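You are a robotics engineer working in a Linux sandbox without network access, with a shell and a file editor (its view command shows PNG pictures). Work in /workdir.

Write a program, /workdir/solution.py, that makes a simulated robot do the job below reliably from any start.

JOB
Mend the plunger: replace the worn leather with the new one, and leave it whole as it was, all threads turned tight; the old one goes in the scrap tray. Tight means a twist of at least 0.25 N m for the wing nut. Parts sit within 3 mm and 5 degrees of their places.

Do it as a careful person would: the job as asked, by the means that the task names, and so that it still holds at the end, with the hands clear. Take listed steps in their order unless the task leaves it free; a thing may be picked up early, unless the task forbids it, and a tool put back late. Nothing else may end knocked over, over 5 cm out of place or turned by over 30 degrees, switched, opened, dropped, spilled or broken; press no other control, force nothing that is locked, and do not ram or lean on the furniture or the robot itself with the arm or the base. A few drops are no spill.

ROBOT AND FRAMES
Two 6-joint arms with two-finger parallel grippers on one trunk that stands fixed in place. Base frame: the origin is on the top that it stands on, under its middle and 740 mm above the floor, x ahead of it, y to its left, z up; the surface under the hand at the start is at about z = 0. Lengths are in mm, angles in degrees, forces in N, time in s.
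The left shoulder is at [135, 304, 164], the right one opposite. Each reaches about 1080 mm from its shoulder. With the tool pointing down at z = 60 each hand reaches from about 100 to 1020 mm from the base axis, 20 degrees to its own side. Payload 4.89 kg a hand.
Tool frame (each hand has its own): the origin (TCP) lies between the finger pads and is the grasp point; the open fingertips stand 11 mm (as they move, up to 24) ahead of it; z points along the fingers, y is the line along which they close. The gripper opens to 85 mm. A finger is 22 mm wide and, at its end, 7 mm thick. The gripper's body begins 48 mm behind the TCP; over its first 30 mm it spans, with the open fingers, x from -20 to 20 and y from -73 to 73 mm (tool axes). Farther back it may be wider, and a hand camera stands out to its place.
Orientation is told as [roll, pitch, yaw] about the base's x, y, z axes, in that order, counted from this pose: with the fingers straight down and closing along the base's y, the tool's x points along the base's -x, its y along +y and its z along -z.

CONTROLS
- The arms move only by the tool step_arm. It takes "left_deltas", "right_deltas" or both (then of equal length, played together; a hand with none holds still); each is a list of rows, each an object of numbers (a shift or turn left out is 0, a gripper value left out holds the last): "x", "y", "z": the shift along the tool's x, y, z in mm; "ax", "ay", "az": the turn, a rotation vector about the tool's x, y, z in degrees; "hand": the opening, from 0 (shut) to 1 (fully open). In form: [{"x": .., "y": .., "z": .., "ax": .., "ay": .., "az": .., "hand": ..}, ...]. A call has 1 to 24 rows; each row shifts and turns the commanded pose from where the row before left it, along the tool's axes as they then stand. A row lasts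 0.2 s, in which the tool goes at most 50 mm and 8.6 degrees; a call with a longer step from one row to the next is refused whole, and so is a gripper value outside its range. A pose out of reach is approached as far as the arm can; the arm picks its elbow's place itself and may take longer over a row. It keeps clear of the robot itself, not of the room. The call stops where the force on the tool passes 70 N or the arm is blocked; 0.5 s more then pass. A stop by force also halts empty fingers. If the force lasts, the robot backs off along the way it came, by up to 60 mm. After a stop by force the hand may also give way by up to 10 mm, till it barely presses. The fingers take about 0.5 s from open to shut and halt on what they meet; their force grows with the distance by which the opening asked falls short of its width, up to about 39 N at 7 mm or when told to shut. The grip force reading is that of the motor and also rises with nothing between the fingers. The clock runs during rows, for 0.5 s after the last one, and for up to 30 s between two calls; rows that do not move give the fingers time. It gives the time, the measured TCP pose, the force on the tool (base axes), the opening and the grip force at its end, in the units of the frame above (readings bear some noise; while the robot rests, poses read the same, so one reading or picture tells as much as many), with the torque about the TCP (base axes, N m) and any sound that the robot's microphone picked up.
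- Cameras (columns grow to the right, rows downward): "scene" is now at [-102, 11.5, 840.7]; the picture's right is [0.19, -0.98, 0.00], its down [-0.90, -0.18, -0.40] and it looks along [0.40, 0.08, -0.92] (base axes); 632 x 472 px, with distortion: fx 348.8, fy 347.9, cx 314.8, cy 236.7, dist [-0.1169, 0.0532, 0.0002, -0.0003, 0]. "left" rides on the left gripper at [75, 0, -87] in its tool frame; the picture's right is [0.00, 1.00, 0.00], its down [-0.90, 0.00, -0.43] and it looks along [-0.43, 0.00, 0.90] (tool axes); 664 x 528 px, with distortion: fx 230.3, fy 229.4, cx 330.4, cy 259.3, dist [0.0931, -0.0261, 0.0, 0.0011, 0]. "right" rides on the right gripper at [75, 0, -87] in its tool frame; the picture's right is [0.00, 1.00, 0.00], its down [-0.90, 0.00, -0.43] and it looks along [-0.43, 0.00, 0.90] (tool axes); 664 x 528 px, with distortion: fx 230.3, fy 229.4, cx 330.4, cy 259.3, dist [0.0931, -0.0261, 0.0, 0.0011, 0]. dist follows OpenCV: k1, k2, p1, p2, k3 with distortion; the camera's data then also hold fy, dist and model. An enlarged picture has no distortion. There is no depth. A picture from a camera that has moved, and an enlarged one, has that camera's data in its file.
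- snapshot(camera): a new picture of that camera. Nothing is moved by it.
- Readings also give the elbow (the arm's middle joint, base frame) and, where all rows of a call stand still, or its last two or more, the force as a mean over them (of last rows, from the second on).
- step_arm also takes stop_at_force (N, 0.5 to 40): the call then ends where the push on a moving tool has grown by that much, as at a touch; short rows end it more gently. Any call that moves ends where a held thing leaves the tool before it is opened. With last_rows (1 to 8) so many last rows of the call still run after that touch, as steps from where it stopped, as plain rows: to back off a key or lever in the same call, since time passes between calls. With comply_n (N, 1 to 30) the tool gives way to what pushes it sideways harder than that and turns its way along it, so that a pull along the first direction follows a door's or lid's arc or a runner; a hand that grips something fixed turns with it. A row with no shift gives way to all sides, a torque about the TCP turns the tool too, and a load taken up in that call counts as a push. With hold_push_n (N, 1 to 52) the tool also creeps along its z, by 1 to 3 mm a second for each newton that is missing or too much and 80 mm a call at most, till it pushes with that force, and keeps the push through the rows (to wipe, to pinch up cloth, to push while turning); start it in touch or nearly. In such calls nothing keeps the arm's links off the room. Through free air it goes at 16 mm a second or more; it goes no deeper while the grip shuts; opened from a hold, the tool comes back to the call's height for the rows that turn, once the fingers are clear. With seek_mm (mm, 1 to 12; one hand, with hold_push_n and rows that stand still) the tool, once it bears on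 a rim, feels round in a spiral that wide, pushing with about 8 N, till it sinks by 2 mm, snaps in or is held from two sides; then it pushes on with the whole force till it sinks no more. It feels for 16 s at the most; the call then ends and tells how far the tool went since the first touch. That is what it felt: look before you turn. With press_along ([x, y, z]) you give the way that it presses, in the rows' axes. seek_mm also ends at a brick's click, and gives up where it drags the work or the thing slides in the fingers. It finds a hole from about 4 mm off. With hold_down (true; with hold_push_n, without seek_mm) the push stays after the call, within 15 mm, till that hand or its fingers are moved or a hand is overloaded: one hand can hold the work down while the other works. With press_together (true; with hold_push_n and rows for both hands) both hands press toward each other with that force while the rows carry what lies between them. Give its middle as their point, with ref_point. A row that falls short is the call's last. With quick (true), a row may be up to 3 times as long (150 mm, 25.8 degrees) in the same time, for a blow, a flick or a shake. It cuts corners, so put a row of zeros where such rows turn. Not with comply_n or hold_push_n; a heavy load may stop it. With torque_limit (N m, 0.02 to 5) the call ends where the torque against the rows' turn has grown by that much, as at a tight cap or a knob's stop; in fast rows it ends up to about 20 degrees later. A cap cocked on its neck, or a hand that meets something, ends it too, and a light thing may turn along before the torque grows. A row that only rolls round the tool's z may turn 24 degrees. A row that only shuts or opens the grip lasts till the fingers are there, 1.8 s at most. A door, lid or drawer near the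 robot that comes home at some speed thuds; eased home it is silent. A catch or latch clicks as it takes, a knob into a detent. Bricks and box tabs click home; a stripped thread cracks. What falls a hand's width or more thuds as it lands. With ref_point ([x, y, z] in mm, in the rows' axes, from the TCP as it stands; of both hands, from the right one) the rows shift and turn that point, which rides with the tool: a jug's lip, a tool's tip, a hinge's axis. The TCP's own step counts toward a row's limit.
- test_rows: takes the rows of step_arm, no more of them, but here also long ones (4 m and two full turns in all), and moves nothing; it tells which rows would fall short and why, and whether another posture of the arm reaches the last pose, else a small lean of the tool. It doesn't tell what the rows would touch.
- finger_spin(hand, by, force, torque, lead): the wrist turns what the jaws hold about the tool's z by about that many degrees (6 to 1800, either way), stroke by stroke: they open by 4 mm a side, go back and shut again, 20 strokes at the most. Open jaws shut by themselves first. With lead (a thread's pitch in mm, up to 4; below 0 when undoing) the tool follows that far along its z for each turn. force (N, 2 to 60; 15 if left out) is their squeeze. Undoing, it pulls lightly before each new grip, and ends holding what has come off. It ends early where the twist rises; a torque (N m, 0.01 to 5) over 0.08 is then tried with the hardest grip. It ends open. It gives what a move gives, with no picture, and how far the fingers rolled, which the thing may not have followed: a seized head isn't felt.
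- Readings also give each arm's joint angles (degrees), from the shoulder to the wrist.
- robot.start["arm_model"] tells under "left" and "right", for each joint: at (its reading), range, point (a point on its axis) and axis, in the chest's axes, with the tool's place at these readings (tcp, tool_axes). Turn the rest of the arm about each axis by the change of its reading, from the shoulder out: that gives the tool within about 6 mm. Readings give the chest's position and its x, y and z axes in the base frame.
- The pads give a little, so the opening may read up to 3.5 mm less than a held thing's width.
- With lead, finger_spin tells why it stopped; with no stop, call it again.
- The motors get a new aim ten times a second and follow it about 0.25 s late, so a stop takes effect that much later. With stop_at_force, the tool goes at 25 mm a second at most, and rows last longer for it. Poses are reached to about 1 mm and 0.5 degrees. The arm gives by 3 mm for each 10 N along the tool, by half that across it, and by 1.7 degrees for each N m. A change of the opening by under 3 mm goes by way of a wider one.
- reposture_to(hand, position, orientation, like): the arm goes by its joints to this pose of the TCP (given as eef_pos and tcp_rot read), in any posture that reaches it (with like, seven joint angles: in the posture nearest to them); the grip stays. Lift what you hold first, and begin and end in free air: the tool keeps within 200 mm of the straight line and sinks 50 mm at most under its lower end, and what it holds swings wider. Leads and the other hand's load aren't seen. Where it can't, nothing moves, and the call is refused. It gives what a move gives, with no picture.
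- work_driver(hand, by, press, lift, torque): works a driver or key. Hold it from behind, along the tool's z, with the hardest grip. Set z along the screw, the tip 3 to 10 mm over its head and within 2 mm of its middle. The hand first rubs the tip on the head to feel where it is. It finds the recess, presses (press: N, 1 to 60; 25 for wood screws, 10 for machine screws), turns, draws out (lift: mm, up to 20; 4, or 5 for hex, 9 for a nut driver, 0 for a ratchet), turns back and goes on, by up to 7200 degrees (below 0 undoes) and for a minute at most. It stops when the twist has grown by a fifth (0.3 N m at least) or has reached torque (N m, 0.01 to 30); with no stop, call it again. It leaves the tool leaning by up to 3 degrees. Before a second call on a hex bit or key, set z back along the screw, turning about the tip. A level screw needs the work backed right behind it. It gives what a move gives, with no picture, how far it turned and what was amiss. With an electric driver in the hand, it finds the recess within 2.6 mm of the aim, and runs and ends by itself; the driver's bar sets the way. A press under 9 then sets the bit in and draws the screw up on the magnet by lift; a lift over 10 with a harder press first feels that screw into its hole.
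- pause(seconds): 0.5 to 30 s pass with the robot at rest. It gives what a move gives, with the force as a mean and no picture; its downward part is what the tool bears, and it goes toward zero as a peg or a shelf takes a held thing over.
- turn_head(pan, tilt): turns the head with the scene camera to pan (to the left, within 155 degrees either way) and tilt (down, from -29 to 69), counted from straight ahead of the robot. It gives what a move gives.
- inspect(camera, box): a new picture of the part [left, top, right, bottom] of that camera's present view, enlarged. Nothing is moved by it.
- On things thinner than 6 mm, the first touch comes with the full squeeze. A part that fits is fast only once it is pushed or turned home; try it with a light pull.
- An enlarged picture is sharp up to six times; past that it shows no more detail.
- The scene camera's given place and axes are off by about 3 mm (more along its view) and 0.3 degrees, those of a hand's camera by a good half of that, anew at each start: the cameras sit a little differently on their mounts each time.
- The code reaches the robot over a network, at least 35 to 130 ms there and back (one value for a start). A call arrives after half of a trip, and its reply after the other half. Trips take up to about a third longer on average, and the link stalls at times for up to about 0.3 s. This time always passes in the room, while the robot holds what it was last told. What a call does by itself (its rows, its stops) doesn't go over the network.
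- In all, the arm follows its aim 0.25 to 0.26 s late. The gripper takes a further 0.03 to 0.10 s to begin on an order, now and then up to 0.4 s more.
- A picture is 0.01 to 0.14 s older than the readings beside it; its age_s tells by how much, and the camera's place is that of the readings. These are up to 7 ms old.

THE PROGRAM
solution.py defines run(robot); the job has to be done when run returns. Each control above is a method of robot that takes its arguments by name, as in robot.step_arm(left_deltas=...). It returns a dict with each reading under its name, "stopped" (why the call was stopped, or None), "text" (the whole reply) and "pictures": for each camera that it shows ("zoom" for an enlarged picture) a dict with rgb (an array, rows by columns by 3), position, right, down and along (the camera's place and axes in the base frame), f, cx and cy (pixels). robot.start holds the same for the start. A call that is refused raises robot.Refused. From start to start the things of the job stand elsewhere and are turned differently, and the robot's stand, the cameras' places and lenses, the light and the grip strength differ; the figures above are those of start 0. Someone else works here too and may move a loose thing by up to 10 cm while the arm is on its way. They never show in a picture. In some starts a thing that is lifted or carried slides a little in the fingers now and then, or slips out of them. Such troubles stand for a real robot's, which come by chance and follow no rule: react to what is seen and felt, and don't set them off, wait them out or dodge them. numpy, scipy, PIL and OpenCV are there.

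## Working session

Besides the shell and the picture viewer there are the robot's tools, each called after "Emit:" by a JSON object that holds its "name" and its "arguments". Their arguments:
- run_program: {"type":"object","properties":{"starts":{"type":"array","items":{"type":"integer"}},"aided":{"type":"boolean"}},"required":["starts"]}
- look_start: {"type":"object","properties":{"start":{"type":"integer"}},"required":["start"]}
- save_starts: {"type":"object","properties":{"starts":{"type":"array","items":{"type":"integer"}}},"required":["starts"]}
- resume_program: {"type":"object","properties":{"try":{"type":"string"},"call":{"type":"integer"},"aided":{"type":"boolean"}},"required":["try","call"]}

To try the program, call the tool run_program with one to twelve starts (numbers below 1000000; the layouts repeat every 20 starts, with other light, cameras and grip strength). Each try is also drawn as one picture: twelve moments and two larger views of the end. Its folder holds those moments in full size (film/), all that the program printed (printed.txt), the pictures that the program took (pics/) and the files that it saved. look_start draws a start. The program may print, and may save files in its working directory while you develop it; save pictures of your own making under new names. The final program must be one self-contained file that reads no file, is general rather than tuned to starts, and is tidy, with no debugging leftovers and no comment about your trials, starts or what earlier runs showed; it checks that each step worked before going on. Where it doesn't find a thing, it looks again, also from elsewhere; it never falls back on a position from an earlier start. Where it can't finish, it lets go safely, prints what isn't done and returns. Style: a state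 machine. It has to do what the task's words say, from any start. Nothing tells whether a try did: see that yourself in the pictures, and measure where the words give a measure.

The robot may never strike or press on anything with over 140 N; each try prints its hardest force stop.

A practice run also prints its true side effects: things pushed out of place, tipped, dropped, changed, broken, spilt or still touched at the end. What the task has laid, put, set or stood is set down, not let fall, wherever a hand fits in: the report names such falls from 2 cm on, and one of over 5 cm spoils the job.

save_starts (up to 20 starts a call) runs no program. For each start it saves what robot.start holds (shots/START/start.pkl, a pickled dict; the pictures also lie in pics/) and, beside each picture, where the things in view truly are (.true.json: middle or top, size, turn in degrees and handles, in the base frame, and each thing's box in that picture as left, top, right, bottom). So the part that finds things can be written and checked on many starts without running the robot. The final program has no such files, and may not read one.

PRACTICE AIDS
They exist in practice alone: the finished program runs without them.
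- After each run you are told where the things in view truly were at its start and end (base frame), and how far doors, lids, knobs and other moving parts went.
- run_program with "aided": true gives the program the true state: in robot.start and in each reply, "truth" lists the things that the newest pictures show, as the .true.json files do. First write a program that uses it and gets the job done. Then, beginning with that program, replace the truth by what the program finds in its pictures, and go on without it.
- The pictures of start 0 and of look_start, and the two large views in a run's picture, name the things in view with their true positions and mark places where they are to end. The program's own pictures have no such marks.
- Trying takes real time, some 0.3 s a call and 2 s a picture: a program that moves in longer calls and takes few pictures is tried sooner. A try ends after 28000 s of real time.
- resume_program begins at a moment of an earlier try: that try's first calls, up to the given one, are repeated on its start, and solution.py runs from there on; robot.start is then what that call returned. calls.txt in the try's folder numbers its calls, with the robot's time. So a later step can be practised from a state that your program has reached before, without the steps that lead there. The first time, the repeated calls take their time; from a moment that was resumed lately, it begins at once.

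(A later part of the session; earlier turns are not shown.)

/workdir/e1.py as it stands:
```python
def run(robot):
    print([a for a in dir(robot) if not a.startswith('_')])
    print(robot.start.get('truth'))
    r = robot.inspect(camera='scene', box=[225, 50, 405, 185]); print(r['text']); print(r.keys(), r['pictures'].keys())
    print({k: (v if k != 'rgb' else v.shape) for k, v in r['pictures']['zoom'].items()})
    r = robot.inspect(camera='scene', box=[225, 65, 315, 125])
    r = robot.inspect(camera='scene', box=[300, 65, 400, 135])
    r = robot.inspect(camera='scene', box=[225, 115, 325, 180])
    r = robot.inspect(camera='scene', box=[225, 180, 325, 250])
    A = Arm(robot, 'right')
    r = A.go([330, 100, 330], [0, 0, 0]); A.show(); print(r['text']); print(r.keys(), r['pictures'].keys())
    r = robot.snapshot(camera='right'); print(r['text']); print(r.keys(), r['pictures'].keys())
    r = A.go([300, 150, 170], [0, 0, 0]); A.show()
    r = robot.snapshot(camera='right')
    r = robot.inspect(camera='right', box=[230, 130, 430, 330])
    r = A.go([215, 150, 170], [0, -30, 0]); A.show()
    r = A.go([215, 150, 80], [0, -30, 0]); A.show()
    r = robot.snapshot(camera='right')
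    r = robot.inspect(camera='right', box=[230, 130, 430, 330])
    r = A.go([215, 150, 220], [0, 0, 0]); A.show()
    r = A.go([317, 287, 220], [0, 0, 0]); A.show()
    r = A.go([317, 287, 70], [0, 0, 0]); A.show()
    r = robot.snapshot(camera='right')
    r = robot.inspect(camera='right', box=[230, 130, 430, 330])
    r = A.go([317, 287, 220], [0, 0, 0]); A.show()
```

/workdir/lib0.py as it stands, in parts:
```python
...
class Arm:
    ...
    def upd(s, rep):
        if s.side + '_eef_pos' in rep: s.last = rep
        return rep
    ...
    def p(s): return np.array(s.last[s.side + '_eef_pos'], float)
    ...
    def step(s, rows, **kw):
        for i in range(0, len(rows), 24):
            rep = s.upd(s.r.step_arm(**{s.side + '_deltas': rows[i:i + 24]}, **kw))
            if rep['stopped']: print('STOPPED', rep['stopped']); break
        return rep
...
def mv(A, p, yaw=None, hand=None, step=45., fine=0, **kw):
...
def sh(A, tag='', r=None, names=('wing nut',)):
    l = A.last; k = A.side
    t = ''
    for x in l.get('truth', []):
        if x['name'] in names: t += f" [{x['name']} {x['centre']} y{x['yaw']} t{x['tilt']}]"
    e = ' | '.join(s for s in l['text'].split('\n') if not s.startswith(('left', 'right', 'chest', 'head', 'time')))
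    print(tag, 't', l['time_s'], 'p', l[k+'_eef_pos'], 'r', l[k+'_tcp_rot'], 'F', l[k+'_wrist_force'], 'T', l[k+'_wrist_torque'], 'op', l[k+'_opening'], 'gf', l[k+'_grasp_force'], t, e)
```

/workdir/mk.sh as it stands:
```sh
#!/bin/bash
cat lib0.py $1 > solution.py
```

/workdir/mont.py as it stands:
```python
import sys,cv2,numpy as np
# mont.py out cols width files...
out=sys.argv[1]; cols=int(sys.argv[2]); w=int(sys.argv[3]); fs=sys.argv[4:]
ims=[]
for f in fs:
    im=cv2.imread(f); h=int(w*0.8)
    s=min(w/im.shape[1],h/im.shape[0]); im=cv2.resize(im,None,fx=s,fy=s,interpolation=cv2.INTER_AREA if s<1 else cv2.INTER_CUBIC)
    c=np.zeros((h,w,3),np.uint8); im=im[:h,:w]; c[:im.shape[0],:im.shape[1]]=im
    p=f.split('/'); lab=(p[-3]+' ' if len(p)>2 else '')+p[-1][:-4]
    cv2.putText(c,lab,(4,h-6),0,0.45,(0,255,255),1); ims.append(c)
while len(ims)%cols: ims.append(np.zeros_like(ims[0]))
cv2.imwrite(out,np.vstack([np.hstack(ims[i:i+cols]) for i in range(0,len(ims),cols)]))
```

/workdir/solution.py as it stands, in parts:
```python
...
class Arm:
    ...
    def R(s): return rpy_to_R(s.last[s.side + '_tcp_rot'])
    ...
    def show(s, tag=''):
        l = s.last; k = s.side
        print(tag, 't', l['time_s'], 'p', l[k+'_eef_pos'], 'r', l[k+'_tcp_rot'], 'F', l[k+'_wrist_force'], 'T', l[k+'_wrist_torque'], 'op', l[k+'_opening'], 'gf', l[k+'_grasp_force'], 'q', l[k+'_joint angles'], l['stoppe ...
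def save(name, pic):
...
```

Emit:
{"name": "resume_program", "arguments": {"try": "007_start0", "call": 145, "aided": true}}

```text
start 0: the program ran to its end; ended at 252 s after 61 calls; force stops 11, the hardest at 101 N; side effects: plunger nut is still touched; picture: runs/008_start0/film.png
truly, at the start (base frame, mm): new leather middle [317.0, 287.0, 8.0], turned -13.0 degrees; follower middle [300.0, 150.0, 81.0], turned -90.0 degrees; wing nut middle [300.0, 150.0, 105.0], turned -90.0 degrees; worn leather middle [300.0, 150.0, 72.0], turned -90.0 degrees; scrap tray top [265.0, -115.0, 4.0], turned -115.0 degrees; pump barrel middle [662.0, 580.0, 140.0], turned -55.0 degrees; leaflet middle [552.0, 155.0, 133.0], turned -87.0 degrees; scrap tray middle [265.0, -115.0, 11.0], turned -115.0 degrees
truly, at the end (base frame, mm): new leather middle [317.0, 287.0, 8.0], turned -13.0 degrees; follower middle [300.0, 150.0, 81.0], turned -90.0 degrees; wing nut middle [301.0, 150.0, 134.0], turned 86.0 degrees; worn leather middle [265.0, -112.0, 12.0], turned -107.0 degrees; scrap tray top [265.0, -115.0, 4.0], turned -115.0 degrees; leaflet middle [552.0, 155.0, 133.0], turned -87.0 degrees; scrap tray middle [265.0, -115.0, 11.0], turned -115.0 degrees; woven grip middle [110.0, -170.0, 28.0], turned -77.0 degrees
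as was asked; the commanded pose now lies on the row's line, as far along as the tool got
 down t 229.3 p [301.2, 149.9, 103.5] r [-0.1, 0.2, -0.3] F [-0.3, -0.3, -0.2] T [0.03, -0.02, -0.02] op 26.9 gf 38.6  [follower [301.0, 150.0, 81.0] y-90.0 t1] stops so far: 11, the hardest at 101 N | stopped in row 16 (right hand): the force on the tool changed by as much as was asked; the commanded pose now lies on the row's line, as far along as the tool got
pre1 t 231.6 p [301.3, 150.2, 145.3] r [-0.1, -0.3, 0.2] F [1.2, 0.5, -1.1] T [0.01, 0.0, -0.02] op 26.9 gf 38.7  [follower [301.0, 150.0, 123.0] y-89.0 t0] stops so far: 11, the hardest at 101 N
STOPPED stopped in row 16 (right hand): the force on the tool changed by as much as was asked; the commanded pose now lies on the row's line, as far along as the tool got
 down t 235.4 p [300.9, 149.7, 103.4] r [0.0, -0.3, 0.2] F [-0.6, -2.2, 0.8] T [0.02, 0.04, 0.01] op 26.9 gf 38.2  [follower [300.0, 150.0, 81.0] y-89.0 t0] stops so far: 11, the hardest at 101 N | stopped in row 16 (right hand): the force on the tool changed by as much as was asked; the commanded pose now lies on the row's line, as far along as the tool got
pre0 t 237.7 p [299.9, 150.1, 146.8] r [-0.1, -0.1, 0.0] F [0.4, 0.1, -1.9] T [0.0, -0.02, -0.02] op 26.9 gf 38.7  [follower [300.0, 150.0, 124.0] y-90.0 t0] stops so far: 11, the hardest at 101 N
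STOPPED stopped in row 16 (right hand): the force on the tool changed by as much as was asked; the commanded pose now lies on the row's line, as far along as the tool got
 down t 241.5 p [300.1, 150.4, 103.5] r [-0.1, -0.1, 0.0] F [0.7, -0.6, -0.3] T [-0.03, -0.01, 0.02] op 26.9 gf 39.0  [follower [300.0, 150.0, 81.0] y-90.0 t0] stops so far: 11, the hardest at 101 N | stopped in row 16 (right hand): the force on the tool changed by as much as was asked; the commanded pose now lies on the row's line, as far along as the tool got
rel t 243.5 p [299.8, 149.7, 151.2] r [-0.1, -0.1, 0.0] F [0.6, 0.2, -0.9] T [0.03, 0.0, 0.01] op 51.1 gf 0.0  [follower [300.0, 150.0, 81.0] y-90.0 t0] stops so far: 11, the hardest at 101 N
nut t 247.8 p [298.8, 40.5, 26.3] r [0.0, -0.3, -2.1] F [0.4, -0.4, 0.0] T [-0.01, -0.02, 0.03] op 17.0 gf 39.1  [wing nut [300.0, 40.0, 11.0] y-6.0 t1] stops so far: 11, the hardest at 101 N
nut above t 252.0 p [301.5, 149.6, 149.1] r [-0.1, 0.1, 89.9] F [-0.3, -0.2, -1.4] T [0.0, 0.05, 0.01] op 17.0 gf 39.1  [wing nut [301.0, 150.0, 134.0] y86.0 t1] stops so far: 11, the hardest at 101 N
```

```bash
cd /workdir; R=$(ls -d runs/* | tail -1); grep -v ^STOP $R/printed.txt | cut -c1-185; tail -2 $R/calls.txt;  python3 mont.py tmp/m.jpg 4 400 $(ls $R/pics/*zoom.png | tail -7)
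```

```text
new t 192.0 p [318.2, 255.2, 129.5] r [4.0, -1.8, 0.2] F [-0.6, 0.3, 0.1] T [0.04, 0.04, 0.02] op 0.0 gf 27.1  [new leather [317.0, 287.0, 8.0] y-13.0 t0] stops so far: 3, the hardest a
pre4 t 196.0 p [301.3, 151.3, 128.7] r [0.3, 0.2, 0.1] F [-14.8, -10.3, 64.0] T [-0.32, 0.43, 0.0] op 0.0 gf 28.2  [new leather [317.0, 287.0, 8.0] y-13.0 t0] stops so far: 4, the harde
 down t 196.8 p [301.2, 151.4, 128.9] r [0.1, 0.4, 0.1] F [0.5, -0.2, 3.2] T [0.02, -0.01, 0.02] op 0.0 gf 28.0  [new leather [317.0, 287.0, 8.0] y-13.0 t0] stops so far: 5, the hardest
pre3 t 198.8 p [300.7, 151.2, 128.9] r [0.8, 0.2, 0.1] F [-1.3, -2.1, 7.6] T [-0.02, 0.06, -0.01] op 0.0 gf 27.8  [new leather [317.0, 287.0, 8.0] y-13.0 t0] stops so far: 7, the hardes
 down t 199.8 p [300.7, 151.1, 128.9] r [0.9, 0.1, 0.1] F [-0.8, -1.7, 8.1] T [-0.06, 0.03, 0.01] op 0.0 gf 27.9  [new leather [317.0, 287.0, 8.0] y-13.0 t0] stops so far: 7, the hardes
pre2 t 201.8 p [300.4, 151.4, 128.9] r [0.7, -0.3, 0.2] F [-2.1, -1.4, 10.4] T [-0.07, 0.03, -0.05] op 0.0 gf 27.3  [new leather [317.0, 287.0, 8.0] y-13.0 t0] stops so far: 9, the hard
 down t 202.9 p [300.4, 151.4, 128.9] r [0.7, -0.4, 0.2] F [-0.8, -1.0, 9.3] T [-0.06, 0.04, -0.01] op 0.0 gf 28.0  [new leather [317.0, 287.0, 8.0] y-13.0 t0] stops so far: 9, the hard
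pre0 t 204.9 p [300.2, 151.4, 128.9] r [0.8, -0.4, 0.2] F [-1.2, -1.2, 11.5] T [-0.05, 0.03, 0.01] op 0.0 gf 27.9  [new leather [317.0, 287.0, 8.0] y-13.0 t0] stops so far: 11, the hard
 down t 205.9 p [300.2, 151.4, 128.9] r [0.8, -0.4, 0.2] F [-1.2, -0.4, 11.2] T [-0.05, 0.05, -0.02] op 0.0 gf 27.8  [new leather [317.0, 287.0, 8.0] y-13.0 t0] stops so far: 11, the ha
rel t 208.3 p [299.7, 150.3, 150.4] r [0.1, 0.1, 0.2] F [1.1, 0.1, -0.3] T [0.0, -0.01, 0.01] op 72.7 gf 0.2  [new leather [317.0, 287.0, 8.0] y-13.0 t0] stops so far: 11, the hardest a
fol t 213.3 p [200.4, 59.6, 36.0] r [-0.1, -0.1, 0.2] F [0.1, -0.5, -0.4] T [0.02, 0.01, 0.04] op 26.9 gf 38.7  [follower [200.0, 60.0, 13.0] y-89.0 t0] stops so far: 11, the hardest at
pre4 t 217.4 p [303.7, 150.1, 145.8] r [0.0, -0.3, -0.3] F [-0.1, -0.2, -0.8] T [-0.01, 0.0, 0.0] op 26.9 gf 38.7  [follower [303.0, 150.0, 123.0] y-90.0 t0] stops so far: 11, the harde
 down t 219.2 p [303.7, 151.2, 135.5] r [0.0, -0.3, -0.3] F [-0.4, -0.7, 0.1] T [0.04, 0.01, 0.0] op 26.9 gf 38.7  [follower [304.0, 151.0, 113.0] y-90.0 t0] stops so far: 11, the harde
pre3 t 221.5 p [303.2, 150.0, 146.1] r [-0.1, 0.2, -0.3] F [-0.1, -0.8, -1.4] T [0.0, -0.02, 0.01] op 26.9 gf 38.7  [follower [303.0, 150.0, 123.0] y-90.0 t1] stops so far: 11, the hard
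 down t 223.2 p [303.5, 150.1, 135.4] r [-0.1, 0.2, -0.3] F [0.6, 0.1, 0.9] T [0.0, 0.02, 0.0] op 26.9 gf 38.9  [follower [303.0, 150.0, 113.0] y-90.0 t1] stops so far: 11, the hardest 
pre2 t 225.5 p [301.0, 149.9, 145.4] r [-0.1, 0.2, -0.3] F [-0.1, 0.0, -1.4] T [0.04, 0.0, -0.02] op 26.9 gf 39.0  [follower [301.0, 150.0, 123.0] y-90.0 t1] stops so far: 11, the harde
 down t 229.3 p [301.2, 149.9, 103.5] r [-0.1, 0.2, -0.3] F [-0.3, -0.3, -0.2] T [0.03, -0.02, -0.02] op 26.9 gf 38.6  [follower [301.0, 150.0, 81.0] y-90.0 t1] stops so far: 11, the ha
pre1 t 231.6 p [301.3, 150.2, 145.3] r [-0.1, -0.3, 0.2] F [1.2, 0.5, -1.1] T [0.01, 0.0, -0.02] op 26.9 gf 38.7  [follower [301.0, 150.0, 123.0] y-89.0 t0] stops so far: 11, the hardes
 down t 235.4 p [300.9, 149.7, 103.4] r [0.0, -0.3, 0.2] F [-0.6, -2.2, 0.8] T [0.02, 0.04, 0.01] op 26.9 gf 38.2  [follower [300.0, 150.0, 81.0] y-89.0 t0] stops so far: 11, the hardes
pre0 t 237.7 p [299.9, 150.1, 146.8] r [-0.1, -0.1, 0.0] F [0.4, 0.1, -1.9] T [0.0, -0.02, -0.02] op 26.9 gf 38.7  [follower [300.0, 150.0, 124.0] y-90.0 t0] stops so far: 11, the harde
 down t 241.5 p [300.1, 150.4, 103.5] r [-0.1, -0.1, 0.0] F [0.7, -0.6, -0.3] T [-0.03, -0.01, 0.02] op 26.9 gf 39.0  [follower [300.0, 150.0, 81.0] y-90.0 t0] stops so far: 11, the har
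rel t 243.5 p [299.8, 149.7, 151.2] r [-0.1, -0.1, 0.0] F [0.6, 0.2, -0.9] T [0.03, 0.0, 0.01] op 51.1 gf 0.0  [follower [300.0, 150.0, 81.0] y-90.0 t0] stops so far: 11, the hardest at
nut t 247.8 p [298.8, 40.5, 26.3] r [0.0, -0.3, -2.1] F [0.4, -0.4, 0.0] T [-0.01, -0.02, 0.03] op 17.0 gf 39.1  [wing nut [300.0, 40.0, 11.0] y-6.0 t1] stops so far: 11, the hardest at
nut above t 252.0 p [301.5, 149.6, 149.1] r [-0.1, 0.1, 89.9] F [-0.3, -0.2, -1.4] T [0.0, 0.05, 0.01] op 17.0 gf 39.1  [wing nut [301.0, 150.0, 134.0] y86.0 t1] stops so far: 11, the h
205 252.0 s step_arm
206 252.0 s inspect
```

View /workdir/tmp/m.jpg

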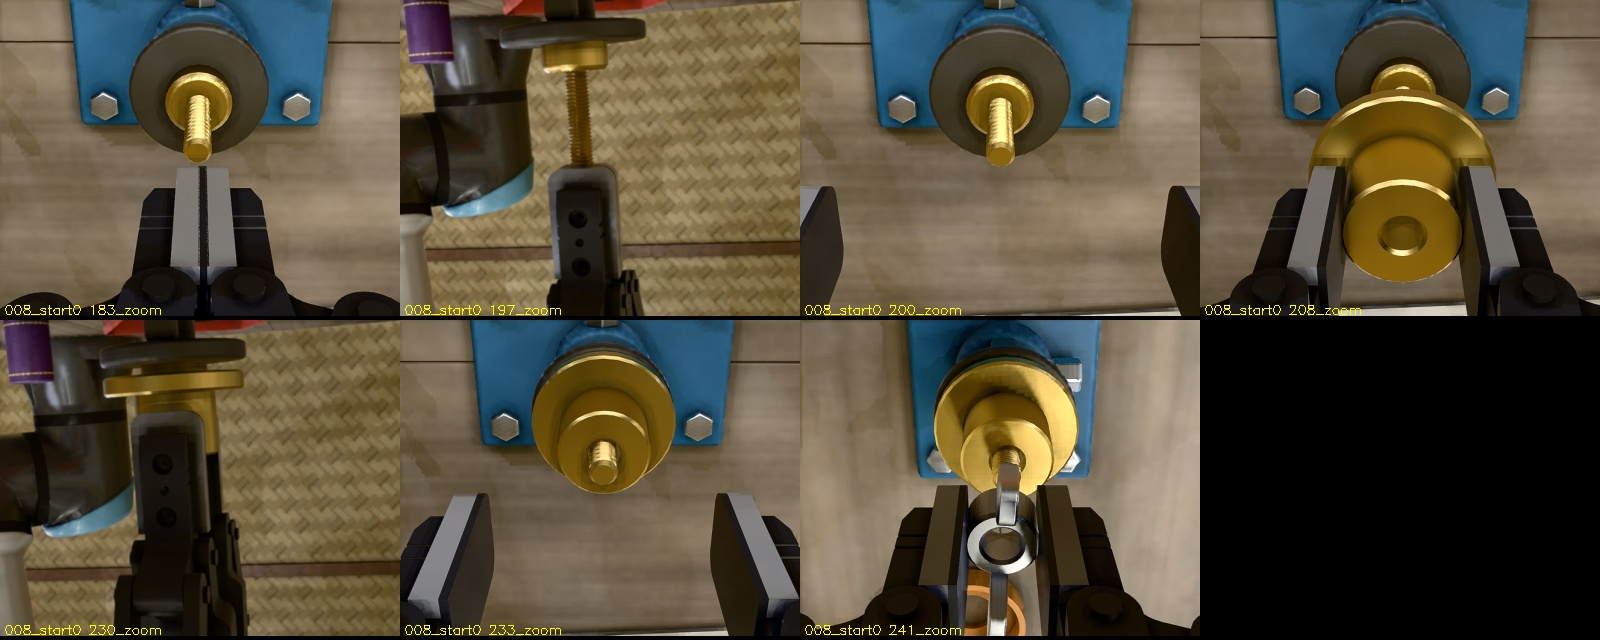

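```bash
cd /workdir; grep ^STOP runs/008_start0/printed.txt | cut -c1-330 | head -6
cat > e7.py <<'EOF'
def run(robot):
    A = Arm(robot, 'right')
    A.upd(robot.pause(seconds=0.5))
    def obs(): r = robot.inspect(camera='left', box=[260, 200, 400, 312])
    for off in (3.5, 2.5, 1.5, 0.5):
        mv(A, [300 + off, 150, 134], 90, fine=1); sh(A, 'pre%.1f' % off)
        A.step([dict(z=1)] * 10, stop_at_force=5); sh(A, ' down')
        A.step([dict(z=1.5), {}, {}]); sh(A, ' push')
        A.step([dict(z=-6)])
    mv(A, [300, 150, 134], 90, fine=1)
    A.step([dict(z=1)] * 10, stop_at_force=5); sh(A, ' down'); obs()
    z0 = A.p[2]
    A.step([dict(z=1.5)] + [dict(az=22.5, z=0.078)] * 8 + [{}, {}], torque_limit=0.4); sh(A, 'turned')
    A.step([dict(z=-4), {}, {}]); sh(A, 'pull'); obs()
    A.step([dict(z=2.5)])
    for k in range(1, 16):
        A.step([dict(hand=0.62), {}, {}] + [dict(az=-22.5)] * 8)
        mv(A, [300, 150, 128.6 - 0.625 * k], 90)
        A.step([dict(hand=0)])
        r = A.step([dict(az=22.5, z=0.078)] * 8 + [{}, {}], torque_limit=0.3); sh(A, 'turned %d' % k)
        if r['stopped']: break
    for i in range(16):
        A.step([dict(az=3), {}, {}, {}]); sh(A, 'more')
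    obs(); robot.inspect(camera='right', box=[250, 210, 410, 338])
EOF
./mk.sh e7.py
```

```text
STOPPED stopped in row 4 (left hand): the force on the tool passed its limit at 99 N (the readings are from after the stop) (hand on the other arm); the commanded pose is now the measured one
STOPPED stopped in row 3 (left hand): the force on the tool passed its limit at 97 N (the readings are from after the stop) (hand on the other arm); the commanded pose is now the measured one
STOPPED stopped in row 3 (left hand): the force on the tool passed its limit at 101 N (the readings are from after the stop) (hand on the other arm); the commanded pose is now the measured one
STOPPED stopped in row 2 (right hand): the force on the tool passed its limit at 70 N (the readings are from after the stop); the commanded pose is now the measured one
STOPPED stopped in row 2 (right hand): the force on the tool passed its limit at 70 N (the readings are from after the stop); the commanded pose is now the measured one
STOPPED stopped in row 1 (right hand): the force on the tool passed its limit at 77 N (the readings are from after the stop); the commanded pose is now the measured one
```

Emit:
{"name": "resume_program", "arguments": {"try": "008_start0", "call": 206, "aided": true}}

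```text
start 0: the program ran to its end; ended at 327 s after 58 calls; force stops 11, the hardest at 99 N; side effects: none; picture: runs/009_start0/film.png
truly, at the start (base frame, mm): new leather middle [317.0, 287.0, 8.0], turned -13.0 degrees; follower middle [300.0, 150.0, 81.0], turned -90.0 degrees; wing nut middle [300.0, 150.0, 105.0], turned -90.0 degrees; worn leather middle [300.0, 150.0, 72.0], turned -90.0 degrees; scrap tray top [265.0, -115.0, 4.0], turned -115.0 degrees; pump barrel middle [662.0, 580.0, 140.0], turned -55.0 degrees; leaflet middle [552.0, 155.0, 133.0], turned -87.0 degrees; scrap tray middle [265.0, -115.0, 11.0], turned -115.0 degrees
truly, at the end (base frame, mm): new leather middle [338.0, 381.0, 8.0], turned 13.0 degrees; follower middle [304.0, 257.0, 13.0], turned 165.0 degrees; wing nut middle [300.0, 41.0, 11.0], turned -6.0 degrees; worn leather middle [265.0, -112.0, 12.0], turned -107.0 degrees; scrap tray top [265.0, -115.0, 4.0], turned -115.0 degrees; leaflet middle [552.0, 155.0, 133.0], turned -87.0 degrees; scrap tray middle [265.0, -115.0, 11.0], turned -115.0 degrees; woven grip middle [110.0, -170.0, 28.0], turned -77.0 degrees
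, the hardest at 99 N
more t 310.2 p [300.1, 149.8, 128.8] r [0.1, 0.0, 42.2] F [-0.2, 0.1, 0.3] T [-0.02, 0.01, 0.03] op 0.0 gf 31.5  [wing nut [300.0, 41.0, 11.0] y-6.0 t0] stops so far: 11, the hardest at 99 N
more t 311.6 p [300.0, 149.8, 128.8] r [0.1, 0.0, 39.1] F [-0.3, -0.5, -0.3] T [0.01, 0.02, -0.01] op 0.0 gf 31.4  [wing nut [300.0, 41.0, 11.0] y-6.0 t0] stops so far: 11, the hardest at 99 N
more t 312.9 p [300.0, 149.8, 128.8] r [0.1, 0.0, 36.3] F [0.4, 0.1, -0.4] T [0.01, 0.01, -0.01] op 0.0 gf 32.1  [wing nut [300.0, 41.0, 11.0] y-6.0 t0] stops so far: 11, the hardest at 99 N
more t 314.3 p [300.0, 149.8, 128.8] r [0.1, 0.0, 33.2] F [-1.0, 1.2, 0.1] T [-0.01, 0.0, 0.03] op 0.0 gf 31.4  [wing nut [300.0, 41.0, 11.0] y-6.0 t0] stops so far: 11, the hardest at 99 N
more t 315.7 p [300.0, 149.8, 128.8] r [0.1, 0.0, 30.3] F [-0.2, -0.4, -0.9] T [-0.01, 0.03, -0.02] op 0.0 gf 31.7  [wing nut [300.0, 41.0, 11.0] y-6.0 t0] stops so far: 11, the hardest at 99 N
more t 317.0 p [299.9, 149.8, 128.8] r [0.1, 0.1, 27.2] F [0.1, -0.1, 0.6] T [0.0, 0.0, 0.01] op 0.0 gf 31.9  [wing nut [300.0, 41.0, 11.0] y-6.0 t0] stops so far: 11, the hardest at 99 N
more t 318.4 p [299.9, 149.8, 128.8] r [0.1, 0.1, 24.2] F [0.7, -0.2, 0.4] T [0.0, 0.02, 0.03] op 0.0 gf 31.2  [wing nut [300.0, 41.0, 11.0] y-6.0 t0] stops so far: 11, the hardest at 99 N
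more t 319.8 p [299.9, 149.8, 128.7] r [0.1, 0.1, 21.4] F [-0.1, -0.5, -0.1] T [-0.02, -0.01, -0.02] op 0.0 gf 31.4  [wing nut [300.0, 41.0, 11.0] y-6.0 t0] stops so far: 11, the hardest at 99 N
more t 321.1 p [299.9, 149.8, 128.7] r [0.1, 0.1, 18.2] F [0.0, 0.0, 1.5] T [0.02, 0.0, 0.01] op 0.0 gf 31.3  [wing nut [300.0, 41.0, 11.0] y-6.0 t0] stops so far: 11, the hardest at 99 N
more t 322.5 p [299.9, 149.8, 128.7] r [0.1, 0.1, 15.2] F [-1.0, -0.8, -0.1] T [0.0, 0.0, 0.0] op 0.0 gf 31.1  [wing nut [300.0, 41.0, 11.0] y-6.0 t0] stops so far: 11, the hardest at 99 N
more t 323.8 p [299.8, 149.8, 128.7] r [0.1, 0.1, 12.3] F [0.4, 0.1, -0.1] T [-0.03, 0.0, -0.01] op 0.0 gf 31.2  [wing nut [300.0, 41.0, 11.0] y-6.0 t0] stops so far: 11, the hardest at 99 N
more t 325.2 p [299.8, 149.8, 128.7] r [0.1, 0.1, 9.3] F [-0.2, -1.0, -0.1] T [0.01, 0.02, 0.04] op 0.0 gf 31.5  [wing nut [300.0, 41.0, 11.0] y-6.0 t0] stops so far: 11, the hardest at 99 N
more t 326.6 p [299.8, 149.8, 128.8] r [0.1, 0.1, 6.4] F [0.0, 0.9, 0.2] T [0.01, -0.01, 0.0] op 0.0 gf 31.8  [wing nut [300.0, 41.0, 11.0] y-6.0 t0] stops so far: 11, the hardest at 99 N
```

```bash
cd /workdir; R=$(ls -d runs/* | tail -1); grep -v ^STOP $R/printed.txt | sed -e 's/stops so far: 11, the hardest at 101 N//' -e 's/stopped in row 1* *\([0-9]*\).*asked.*/TOUCH/'| cut -c1-260; tail -2 $R/calls.txt;  python3 mont.py tmp/m.jpg 4 400 $(ls $R/pics/*zoom.png | tail -4)
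```

```text
pre3.5 t 252.3 p [303.2, 150.0, 134.0] r [0.1, 0.0, 89.9] F [-0.5, -0.7, 0.3] T [-0.02, -0.02, 0.0] op 0.0 gf 29.6  [wing nut [300.0, 41.0, 11.0] y-6.0 t0] stops so far: 11, the hardest at 99 N
 down t 254.5 p [303.3, 149.6, 129.0] r [0.1, 0.0, 89.9] F [-0.6, 0.8, 0.0] T [-0.02, 0.05, 0.01] op 0.0 gf 29.1  [wing nut [300.0, 41.0, 11.0] y-6.0 t0] stops so far: 11, the hardest at 99 N | TOUCH
 push t 255.6 p [303.3, 149.6, 129.0] r [0.1, 0.0, 89.9] F [0.1, -0.4, 2.9] T [-0.03, 0.02, 0.0] op 0.0 gf 28.9  [wing nut [300.0, 41.0, 11.0] y-6.0 t0] stops so far: 11, the hardest at 99 N
pre2.5 t 257.9 p [302.1, 150.2, 134.5] r [0.1, 0.0, 89.9] F [0.8, 0.6, 0.1] T [-0.02, 0.01, 0.01] op 0.0 gf 29.3  [wing nut [300.0, 41.0, 11.0] y-6.0 t0] stops so far: 11, the hardest at 99 N
 down t 260.3 p [302.4, 150.4, 128.8] r [0.1, 0.0, 89.9] F [-0.1, 0.0, 0.9] T [0.03, 0.03, 0.01] op 0.0 gf 29.0  [wing nut [300.0, 41.0, 11.0] y-6.0 t0] stops so far: 11, the hardest at 99 N | TOUCH
 push t 261.4 p [302.4, 150.4, 128.8] r [0.1, 0.0, 89.9] F [0.0, -0.7, 2.6] T [-0.03, 0.01, 0.04] op 0.0 gf 29.5  [wing nut [300.0, 41.0, 11.0] y-6.0 t0] stops so far: 11, the hardest at 99 N
pre1.5 t 263.7 p [301.7, 150.2, 134.0] r [-0.2, -0.1, 89.8] F [0.1, 1.3, 0.1] T [0.0, 0.0, 0.01] op 0.0 gf 29.5  [wing nut [300.0, 41.0, 11.0] y-6.0 t0] stops so far: 11, the hardest at 99 N
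 down t 266.1 p [301.9, 150.0, 129.0] r [-0.2, 0.0, 89.8] F [0.3, 0.0, 1.0] T [-0.02, 0.01, 0.01] op 0.0 gf 29.5  [wing nut [300.0, 41.0, 11.0] y-6.0 t0] stops so far: 11, the hardest at 99 N | TOUCH
 push t 267.2 p [301.9, 150.0, 129.0] r [-0.2, -0.1, 89.8] F [-0.7, -0.6, 2.3] T [0.01, 0.0, 0.0] op 0.0 gf 29.2  [wing nut [300.0, 41.0, 11.0] y-6.0 t0] stops so far: 11, the hardest at 99 N
pre0.5 t 269.5 p [300.5, 149.8, 134.4] r [-0.2, -0.1, 89.8] F [0.5, 0.4, -0.1] T [-0.01, -0.02, 0.01] op 0.0 gf 29.0  [wing nut [300.0, 41.0, 11.0] y-6.0 t0] stops so far: 11, the hardest at 99 N
 down t 271.8 p [300.3, 149.6, 129.0] r [-0.2, 0.0, 89.8] F [0.3, -0.9, 0.7] T [-0.03, 0.05, 0.0] op 0.0 gf 29.4  [wing nut [300.0, 41.0, 11.0] y-6.0 t0] stops so far: 11, the hardest at 99 N | TOUCH
 push t 272.9 p [300.3, 149.6, 129.0] r [-0.2, -0.1, 89.8] F [0.2, 0.3, 3.3] T [-0.03, 0.02, -0.01] op 0.0 gf 29.4  [wing nut [300.0, 41.0, 11.0] y-6.0 t0] stops so far: 11, the hardest at 99 N
 down t 277.4 p [300.1, 150.4, 128.8] r [0.3, 0.0, 90.3] F [0.4, 0.4, 0.0] T [0.02, 0.0, -0.02] op 0.0 gf 29.4  [wing nut [300.0, 41.0, 11.0] y-6.0 t0] stops so far: 11, the hardest at 99 N | TOUCH
turned t 280.2 p [299.9, 151.1, 128.8] r [-0.2, 0.0, -90.2] F [0.4, -0.2, 7.0] T [0.0, -0.01, -0.01] op 0.0 gf 29.3  [wing nut [300.0, 41.0, 11.0] y-6.0 t0] stops so far: 11, the hardest at 99 N
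pull t 281.3 p [299.7, 150.9, 130.3] r [-0.2, 0.0, -89.9] F [1.1, 0.1, -0.2] T [-0.04, -0.02, -0.02] op 0.0 gf 29.4  [wing nut [300.0, 41.0, 11.0] y-6.0 t0] stops so far: 11, the hardest at 99 N
turned 1 t 289.8 p [299.4, 150.1, 128.9] r [0.0, 0.0, -90.6] F [0.1, 0.6, 6.0] T [0.0, 0.01, -0.03] op 0.1 gf 31.4  [wing nut [300.0, 41.0, 11.0] y-6.0 t0] stops so far: 11, the hardest at 99 N
turned 2 t 297.9 p [299.7, 150.0, 128.9] r [0.0, -0.1, -90.3] F [0.0, -0.9, 6.0] T [-0.01, -0.02, 0.01] op 0.2 gf 30.3  [wing nut [300.0, 41.0, 11.0] y-6.0 t0] stops so far: 11, the hardest at 99 N
turned 3 t 304.8 p [300.2, 149.9, 128.8] r [0.1, 0.0, 53.9] F [-0.4, 0.5, 0.3] T [-0.03, -0.01, 0.02] op 0.0 gf 31.1  [wing nut [300.0, 41.0, 11.0] y-6.0 t0] stops so far: 11, the hardest at 99 N | stopped in row 3 (right hand): the held thing left the tool; t
more t 306.1 p [300.2, 149.8, 128.8] r [0.1, 0.0, 51.1] F [-0.9, 0.3, -0.8] T [0.0, 0.0, -0.01] op 0.0 gf 31.4  [wing nut [300.0, 41.0, 11.0] y-6.0 t0] stops so far: 11, the hardest at 99 N
more t 307.5 p [300.1, 149.9, 128.8] r [0.1, 0.0, 48.1] F [-0.5, 0.7, 0.5] T [0.04, 0.0, -0.02] op 0.0 gf 31.6  [wing nut [300.0, 41.0, 11.0] y-6.0 t0] stops so far: 11, the hardest at 99 N
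more t 308.9 p [300.1, 149.8, 128.8] r [0.1, 0.0, 45.3] F [0.0, -0.2, -0.4] T [-0.02, 0.0, 0.02] op 0.0 gf 31.5  [wing nut [300.0, 41.0, 11.0] y-6.0 t0] stops so far: 11, the hardest at 99 N
more t 310.2 p [300.1, 149.8, 128.8] r [0.1, 0.0, 42.2] F [-0.2, 0.1, 0.3] T [-0.02, 0.01, 0.03] op 0.0 gf 31.5  [wing nut [300.0, 41.0, 11.0] y-6.0 t0] stops so far: 11, the hardest at 99 N
more t 311.6 p [300.0, 149.8, 128.8] r [0.1, 0.0, 39.1] F [-0.3, -0.5, -0.3] T [0.01, 0.02, -0.01] op 0.0 gf 31.4  [wing nut [300.0, 41.0, 11.0] y-6.0 t0] stops so far: 11, the hardest at 99 N
more t 312.9 p [300.0, 149.8, 128.8] r [0.1, 0.0, 36.3] F [0.4, 0.1, -0.4] T [0.01, 0.01, -0.01] op 0.0 gf 32.1  [wing nut [300.0, 41.0, 11.0] y-6.0 t0] stops so far: 11, the hardest at 99 N
more t 314.3 p [300.0, 149.8, 128.8] r [0.1, 0.0, 33.2] F [-1.0, 1.2, 0.1] T [-0.01, 0.0, 0.03] op 0.0 gf 31.4  [wing nut [300.0, 41.0, 11.0] y-6.0 t0] stops so far: 11, the hardest at 99 N
more t 315.7 p [300.0, 149.8, 128.8] r [0.1, 0.0, 30.3] F [-0.2, -0.4, -0.9] T [-0.01, 0.03, -0.02] op 0.0 gf 31.7  [wing nut [300.0, 41.0, 11.0] y-6.0 t0] stops so far: 11, the hardest at 99 N
more t 317.0 p [299.9, 149.8, 128.8] r [0.1, 0.1, 27.2] F [0.1, -0.1, 0.6] T [0.0, 0.0, 0.01] op 0.0 gf 31.9  [wing nut [300.0, 41.0, 11.0] y-6.0 t0] stops so far: 11, the hardest at 99 N
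more t 318.4 p [299.9, 149.8, 128.8] r [0.1, 0.1, 24.2] F [0.7, -0.2, 0.4] T [0.0, 0.02, 0.03] op 0.0 gf 31.2  [wing nut [300.0, 41.0, 11.0] y-6.0 t0] stops so far: 11, the hardest at 99 N
more t 319.8 p [299.9, 149.8, 128.7] r [0.1, 0.1, 21.4] F [-0.1, -0.5, -0.1] T [-0.02, -0.01, -0.02] op 0.0 gf 31.4  [wing nut [300.0, 41.0, 11.0] y-6.0 t0] stops so far: 11, the hardest at 99 N
more t 321.1 p [299.9, 149.8, 128.7] r [0.1, 0.1, 18.2] F [0.0, 0.0, 1.5] T [0.02, 0.0, 0.01] op 0.0 gf 31.3  [wing nut [300.0, 41.0, 11.0] y-6.0 t0] stops so far: 11, the hardest at 99 N
more t 322.5 p [299.9, 149.8, 128.7] r [0.1, 0.1, 15.2] F [-1.0, -0.8, -0.1] T [0.0, 0.0, 0.0] op 0.0 gf 31.1  [wing nut [300.0, 41.0, 11.0] y-6.0 t0] stops so far: 11, the hardest at 99 N
more t 323.8 p [299.8, 149.8, 128.7] r [0.1, 0.1, 12.3] F [0.4, 0.1, -0.1] T [-0.03, 0.0, -0.01] op 0.0 gf 31.2  [wing nut [300.0, 41.0, 11.0] y-6.0 t0] stops so far: 11, the hardest at 99 N
more t 325.2 p [299.8, 149.8, 128.7] r [0.1, 0.1, 9.3] F [-0.2, -1.0, -0.1] T [0.01, 0.02, 0.04] op 0.0 gf 31.5  [wing nut [300.0, 41.0, 11.0] y-6.0 t0] stops so far: 11, the hardest at 99 N
more t 326.6 p [299.8, 149.8, 128.8] r [0.1, 0.1, 6.4] F [0.0, 0.9, 0.2] T [0.01, -0.01, 0.0] op 0.0 gf 31.8  [wing nut [300.0, 41.0, 11.0] y-6.0 t0] stops so far: 11, the hardest at 99 N
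263 326.6 s inspect
264 326.7 s inspect
```

View /workdir/tmp/m.jpg

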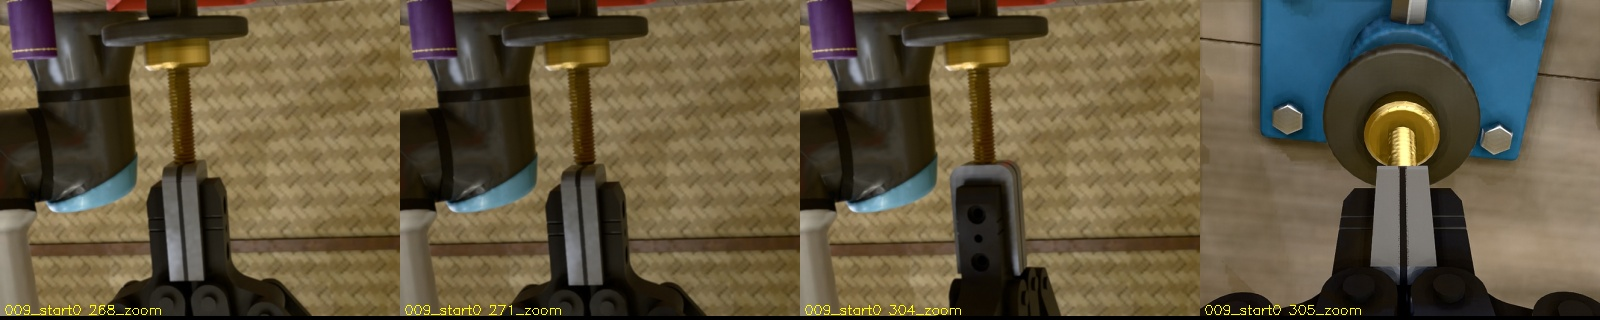

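```bash
cd /workdir
cat > a1.py <<'EOF'
import numpy as np, cv2, pickle, os
from scipy.spatial.transform import Rotation as Rot
R0 = np.diag([-1.0, 1.0, -1.0])
def tool_axes(rpy): return Rot.from_euler('xyz', rpy, degrees=True).as_matrix() @ R0
def wrap(a, period=360.0): return (a + period / 2) % period - period / 2
class Lost(Exception): pass
class Hand:
    def __init__(s, robot, side, shared):
        s.robot, s.side, s.shared = robot, side, shared
    def read(s, k): return s.shared['reply'][f'{s.side}_{k}']
    pos = property(lambda s: np.array(s.read('eef_pos'), float))
    axes = property(lambda s: tool_axes(s.read('tcp_rot')))
    opening = property(lambda s: s.read('opening'))
    @property
    def yaw(s):
        q = s.read('joint angles'); rough = q[0] - q[6] if s.side == 'right' else q[6] - q[0]
        return rough + wrap(s.read('tcp_rot')[2] - rough)
    def play(s, rows, **kw):
        for i in range(0, len(rows), 24):
            r = s.robot.step_arm(**{s.side + '_deltas': rows[i:i + 24]}, **kw); s.shared['reply'] = r
            if r['stopped']:
                if 'as was asked' not in r['stopped']: print('STOP', r['stopped'])
                return r['stopped']
    def path(s, points, hand=None, step=45.):
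        rows = []; p0, y0, Ra = s.pos, s.yaw, s.axes
        for p, y1 in points:
            p = np.array(p, float); y1 = y0 if y1 is None else y1
            n = int(max(1, np.ceil(np.linalg.norm(p - p0) / step), np.ceil(abs(y1 - y0) / 7.5)))
            for i in range(1, n + 1):
                Rb = tool_axes([0, 0, y0 + (y1 - y0) * i / n])
                v = np.r_[Ra.T @ (p - p0) / n, Rot.from_matrix(Ra.T @ Rb).as_rotvec(degrees=True)]
                rows.append(dict(zip(('x', 'y', 'z', 'ax', 'ay', 'az'), map(float, v)))); Ra = Rb
            p0, y0 = p, y1
        if hand is not None: rows[0]['hand'] = hand / 85.
        return rows
    def go(s, p, yaw=None, hand=None, step=45., fine=0, **kw):
        yaw = s.yaw if yaw is None else yaw
        r = s.play(s.path([(p, yaw)], hand, step), **kw)
        for i in range(fine):
            if r or np.linalg.norm(s.pos - p) < 0.5: break
            r = s.play(s.path([(p, yaw)]), **kw)
        return r
    def spin(s, by, dz=0):
        n = int(np.ceil(abs(by) / 23.))
        return [dict(az=-by / n, z=-dz / n) if dz else dict(az=-by / n) for _ in range(n)]
class Job:
    def __init__(s, robot):
        s.robot = robot; s.shared = {'reply': robot.start}; s.n = 0
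        s.R = Hand(robot, 'right', s.shared); s.L = Hand(robot, 'left', s.shared); s.truth = {}
        s.note(robot.start); os.makedirs('data', exist_ok=True)
    def note(s, r):
        for t in r.get('truth', []):
            if 'centre' in t: s.truth[t['name']] = t
    def log(s, tag, name=None):
        h = s.R; r = s.shared['reply']; s.note(r); t = s.truth.get(name); e = ''
        if t: e = f"{name} {t['centre']} y{t['yaw']} t{t['tilt']} rel {np.round(h.axes.T @ (t['centre'] - h.pos), 1)}"
        x = ' | '.join(l for l in r['text'].split('\n') if not l.startswith(('left', 'right', 'chest', 'head', 'time', 'stop')))
        print(tag, r['time_s'], h.read('eef_pos'), h.read('tcp_rot'), 'F', h.read('wrist_force'), 'Tz', h.read('wrist_torque')[2], 'op', h.opening, h.read('grasp_force'), e, x)
    def shot(s, tag, box=None):
        r = s.robot.snapshot(camera='right') if box is None else s.robot.inspect(camera='right', box=box)
        s.note(r); pic = dict(list(r['pictures'].values())[0]); s.n += 1
        pic['png'] = cv2.imencode('.png', pic.pop('rgb'))[1]
        pic.update(tag=tag, truth=r['truth'], tcp=s.R.pos, rot=s.R.read('tcp_rot'), opening=s.R.opening)
        pickle.dump(pic, open(f'data/{s.n:03d}_{tag}.pkl', 'wb'))
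    def xy(s, name): return np.array(s.truth[name]['centre'][:2])
    def near(s, tag): s.shot(tag, [250, 170, 410, 298])
    def inhand(s, tag): s.shot(tag, [260, 235, 400, 347])
    def yaw_for(s, xy):
        d = xy - s.P
        if np.linalg.norm(d) > 150: return 0.
        a = np.degrees(np.arctan2(d[1], d[0])) + 180
        return wrap(a - 50) + 50
    def pick(s, name, grip_z, width, yaw=None):
        h = s.R
        for attempt in range(4):
            xy = s.xy(name); y = s.yaw_for(xy) if name != 'wing nut' else wrap(s.truth[name]['yaw'] - s.yaw_for(xy), 180) + s.yaw_for(xy)
            if y < -115: y += 180
            if y > 215: y -= 180
            h.go([*h.pos[:2], max(150, h.pos[2])]); h.go([*xy, 150], y, hand=min(85, width + 28)); s.shot('above_' + name, [200, 110, 460, 318])
            if np.linalg.norm(s.xy(name) - xy) > 3: print('MOVED', name, xy, s.xy(name)); continue
            h.go([*xy, grip_z + 45], y); s.near('near_' + name)
            if np.linalg.norm(s.xy(name) - xy) > 3: print('MOVED2', name, xy, s.xy(name)); continue
            if s.truth[name]['tilt'] > 5: raise Lost('tipped ' + name)
            h.go([*xy, grip_z], y, fine=1); h.play([dict(hand=0)]); s.log('grip', name)
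            if abs(h.opening - width) < 3: s.inhand('grip_' + name); return
            print('MISSED', name); h.play([dict(hand=min(85, width + 28) / 85)])
        raise Lost('no grip')
    def carry(s, name, points):
        h = s.R
        r = h.play(h.path(points))
        s.log('carry', name)
        if r or h.opening < 10:
            s.robot.pause(seconds=1.5); h.go([*h.pos[:2], 200], hand=85); s.shot('lost_' + name); s.log('LOST', name); return False
        return True
    def touch(s, depth, force=3, step=2.):
        return s.R.play([dict(z=step)] * int(np.ceil(depth / step)), stop_at_force=force)
    def release(s, name, width, tag):
        h = s.R; p = h.pos
        h.play([dict(hand=min(85, width + 16) / 85)] + h.path([([*p[:2], p[2] + 45], None)])); s.log('released', name); s.near(tag + name)
        h.go([*p[:2], max(150, h.pos[2])])
    def put(s, name, xy, grip_z, width, yaw):
        h = s.R; p = h.pos
        if not s.carry(name, [([*p[:2], 152], None), ([*xy, 152], yaw)]): return False
        s.inhand('held_' + name)
        if not s.carry(name, [([*xy, grip_z + 10], yaw)]): return False
        s.touch(20); s.log('down', name); s.release(name, width, 'put_'); return True
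    def spot(s, avoid):
        best = None
        for a in range(0, 360, 15):
            for d in (110, 125):
                q = s.P + d * np.array([np.cos(np.radians(a)), np.sin(np.radians(a))])
                lf = s.truth['leaflet']; n = np.array([-np.sin(np.radians(lf['yaw'])), np.cos(np.radians(lf['yaw']))])
                c = min([np.linalg.norm(q - v) - r for v, r in avoid] + [(lf['centre'][:2] - q) @ n - 110, np.linalg.norm(q) - 110])
                if best is None or c > best[0]: best = (c, q)
        return np.round(best[1])
    def fit_on(s, name, grip_z, width, yaw):
        h = s.R; p = h.pos
        if not s.carry(name, [([*p[:2], 152], None), ([*s.P, 152], yaw)]): return False
        s.inhand('held_' + name)
        for k in range(4):
            t = s.truth[name]; off = np.array(t['centre'][:2]) - h.pos[:2]
            if np.linalg.norm(off) < 1.5: off = off * 0
            h.go([*(s.P - off), 148], yaw, fine=2); s.log('over', name)
            s.touch(148 - grip_z + 5, 6, 3.); s.log('seated', name)
            if h.pos[2] < grip_z + 4: break
            h.go([*h.pos[:2], 152]); s.inhand('retry_' + name)
        else: raise Lost('no fit')
        s.release(name, width, 'on_'); return True
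    def run(s):
        h, L = s.R, s.L
        both = dict(left_deltas=L.path([([*L.pos[:2], 430], None)], step=60 - 10)[:], right_deltas=h.path([([*h.pos[:2], 400], None)]))
        n = max(map(len, both.values()))
        s.shared['reply'] = s.robot.step_arm(**{k: v + [{}] * (n - len(v)) for k, v in both.items()})
        d = L.pos[:2] - [60, 420]; a0 = np.degrees(np.arctan2(d[1], d[0]))
        L.play(L.path([([60 + 430 * np.cos(np.radians(a)), 420 + 430 * np.sin(np.radians(a)), 430], (a - a0) * 0.6) for a in np.linspace(a0, 135, 10)[1:]]))
        print('left', L.pos, L.read('joint angles'), L.read('elbow'))
        h.go([280, 50, 400], 0, hand=0); h.go([280, 50, 330], 0); s.shot('survey')
        s.P = s.xy('worn leather'); P = s.P
        h.go([*P, 330], 0); h.go([*P, 230], 0, hand=53); s.shot('plunger_high'); h.go([*P, 170], 0)
        for y in (0, 90, 180, -90):
            h.play(h.spin(y - h.yaw)) if abs(y - h.yaw) > 1 else None
            s.shot('cal', [240, 150, 420, 294])
        y0 = -90
        for k in range(18):
            z = 120.9 + 0.625 * k
            if k == 0: h.go([*P, 140], y0); s.near('near_nut_on')
            h.go([*P, z], y0, fine=1 if k == 0 else 0)
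            r = h.play([dict(hand=0)] + h.spin(180, 0.625) + [dict(z=-2.5), {}, {}])
            free = h.pos[2] > z + 2.0
            if k < 1 or k > 10 or r or free: s.log('undo%d' % k, 'wing nut')
            if free: break
            h.play([dict(z=2.5), dict(hand=53 / 85)] + h.spin(-180))
        s.inhand('grip_wing nut')
        tray = s.xy('scrap tray'); avoid = [(tray, 110), (s.xy('new leather'), 45)]
        q1 = s.spot(avoid); q2 = s.spot(avoid + [(q1, 40)]); print('spots', P, q1, q2)
        s.put('wing nut', q1, 26.5, 17, s.yaw_for(q1))
        h.go([*h.pos[:2], 150]); h.go([*P, 150], 0, hand=50); s.near('stack_follower'); h.go([*P, 106.2], 0, fine=1); h.play([dict(hand=0)]); s.log('grip', 'follower'); s.inhand('grip_follower')
        s.put('follower', q2, 38.3, 26.5, s.yaw_for(q2))
        h.go([*P, 150], 0, hand=78); s.near('stack_worn'); h.go([*P, 85], 0, fine=1); h.play([dict(hand=0)]); s.log('grip', 'worn leather'); s.inhand('grip_worn leather')
        ok = s.carry('worn leather', [([*P, 152], None), ([*tray, 200], 0)]); s.shot('tray')
        while not ok or not s.put('worn leather', s.xy('scrap tray'), 25, 56, 0):
            ok = True
            if np.linalg.norm(s.xy('worn leather') - s.xy('scrap tray')) < 40: break
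            s.pick('worn leather', s.truth['worn leather']['centre'][2] + 14, 56)
        h.go([*P, 150], 0); s.near('stack_bare')
        while True:
            s.pick('new leather', 22, 56)
            if s.fit_on('new leather', 86, 56, 0): break
        while True:
            s.pick('follower', 37.5, 26.5)
            if s.fit_on('follower', 105.5, 26.5, 0): break
        while True:
            s.pick('wing nut', 26.3, 17)
            if s.carry('wing nut', [([*h.pos[:2], 152], None), ([*P, 152], None)]): break
        q = h.read('joint angles'); top = q[0] + 168
        h.play(h.spin(top - h.yaw)); s.inhand('held_wing nut')
        off = s.xy('wing nut') - h.pos[:2]
        if np.linalg.norm(off) < 1.5: off = off * 0
        h.go([*(P - off), 135], top, fine=2); s.log('over', 'wing nut'); s.touch(10, 4, 1.); s.log('touch', 'wing nut')
        h.play([dict(z=1.5), {}, {}]); s.log('push', 'wing nut')
        for i in range(3):
            r = h.play(h.spin(-110, -0.38) + [{}, {}], torque_limit=0.25); s.log('start', 'wing nut')
        z = h.pos[2]
        h.play([dict(z=-4), {}, {}]); s.log('pull', 'wing nut'); s.inhand('started')
        if h.pos[2] > z + 1.2: raise Lost('not threaded')
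        h.play([dict(z=2.5)]); y0 = h.yaw + 180
        for k in range(18):
            h.play([dict(hand=53 / 85)] + h.spin(y0 - h.yaw)); h.go([*P, z - 0.625 * k], y0)
            h.play([dict(hand=0)])
            r = h.play(h.spin(-180, -0.625) + [{}, {}], torque_limit=0.2)
            if k > 8 or r: s.log('do%d' % k, 'wing nut')
            if r: break
        for i in range(14):
            h.play([dict(az=4), {}, {}, {}]); s.log('more', 'wing nut')
            if h.read('wrist_torque')[2] > s.limit: break
        s.release('wing nut', 37, 'on_')
        h.go([*P, 250], 0); s.shot('end')
    limit = 0.6
def run(robot):
    try: Job(robot).run()
    except Lost as e: print('GAVE UP', e)
EOF
cp a1.py solution.py
```

```text
(no output)
```

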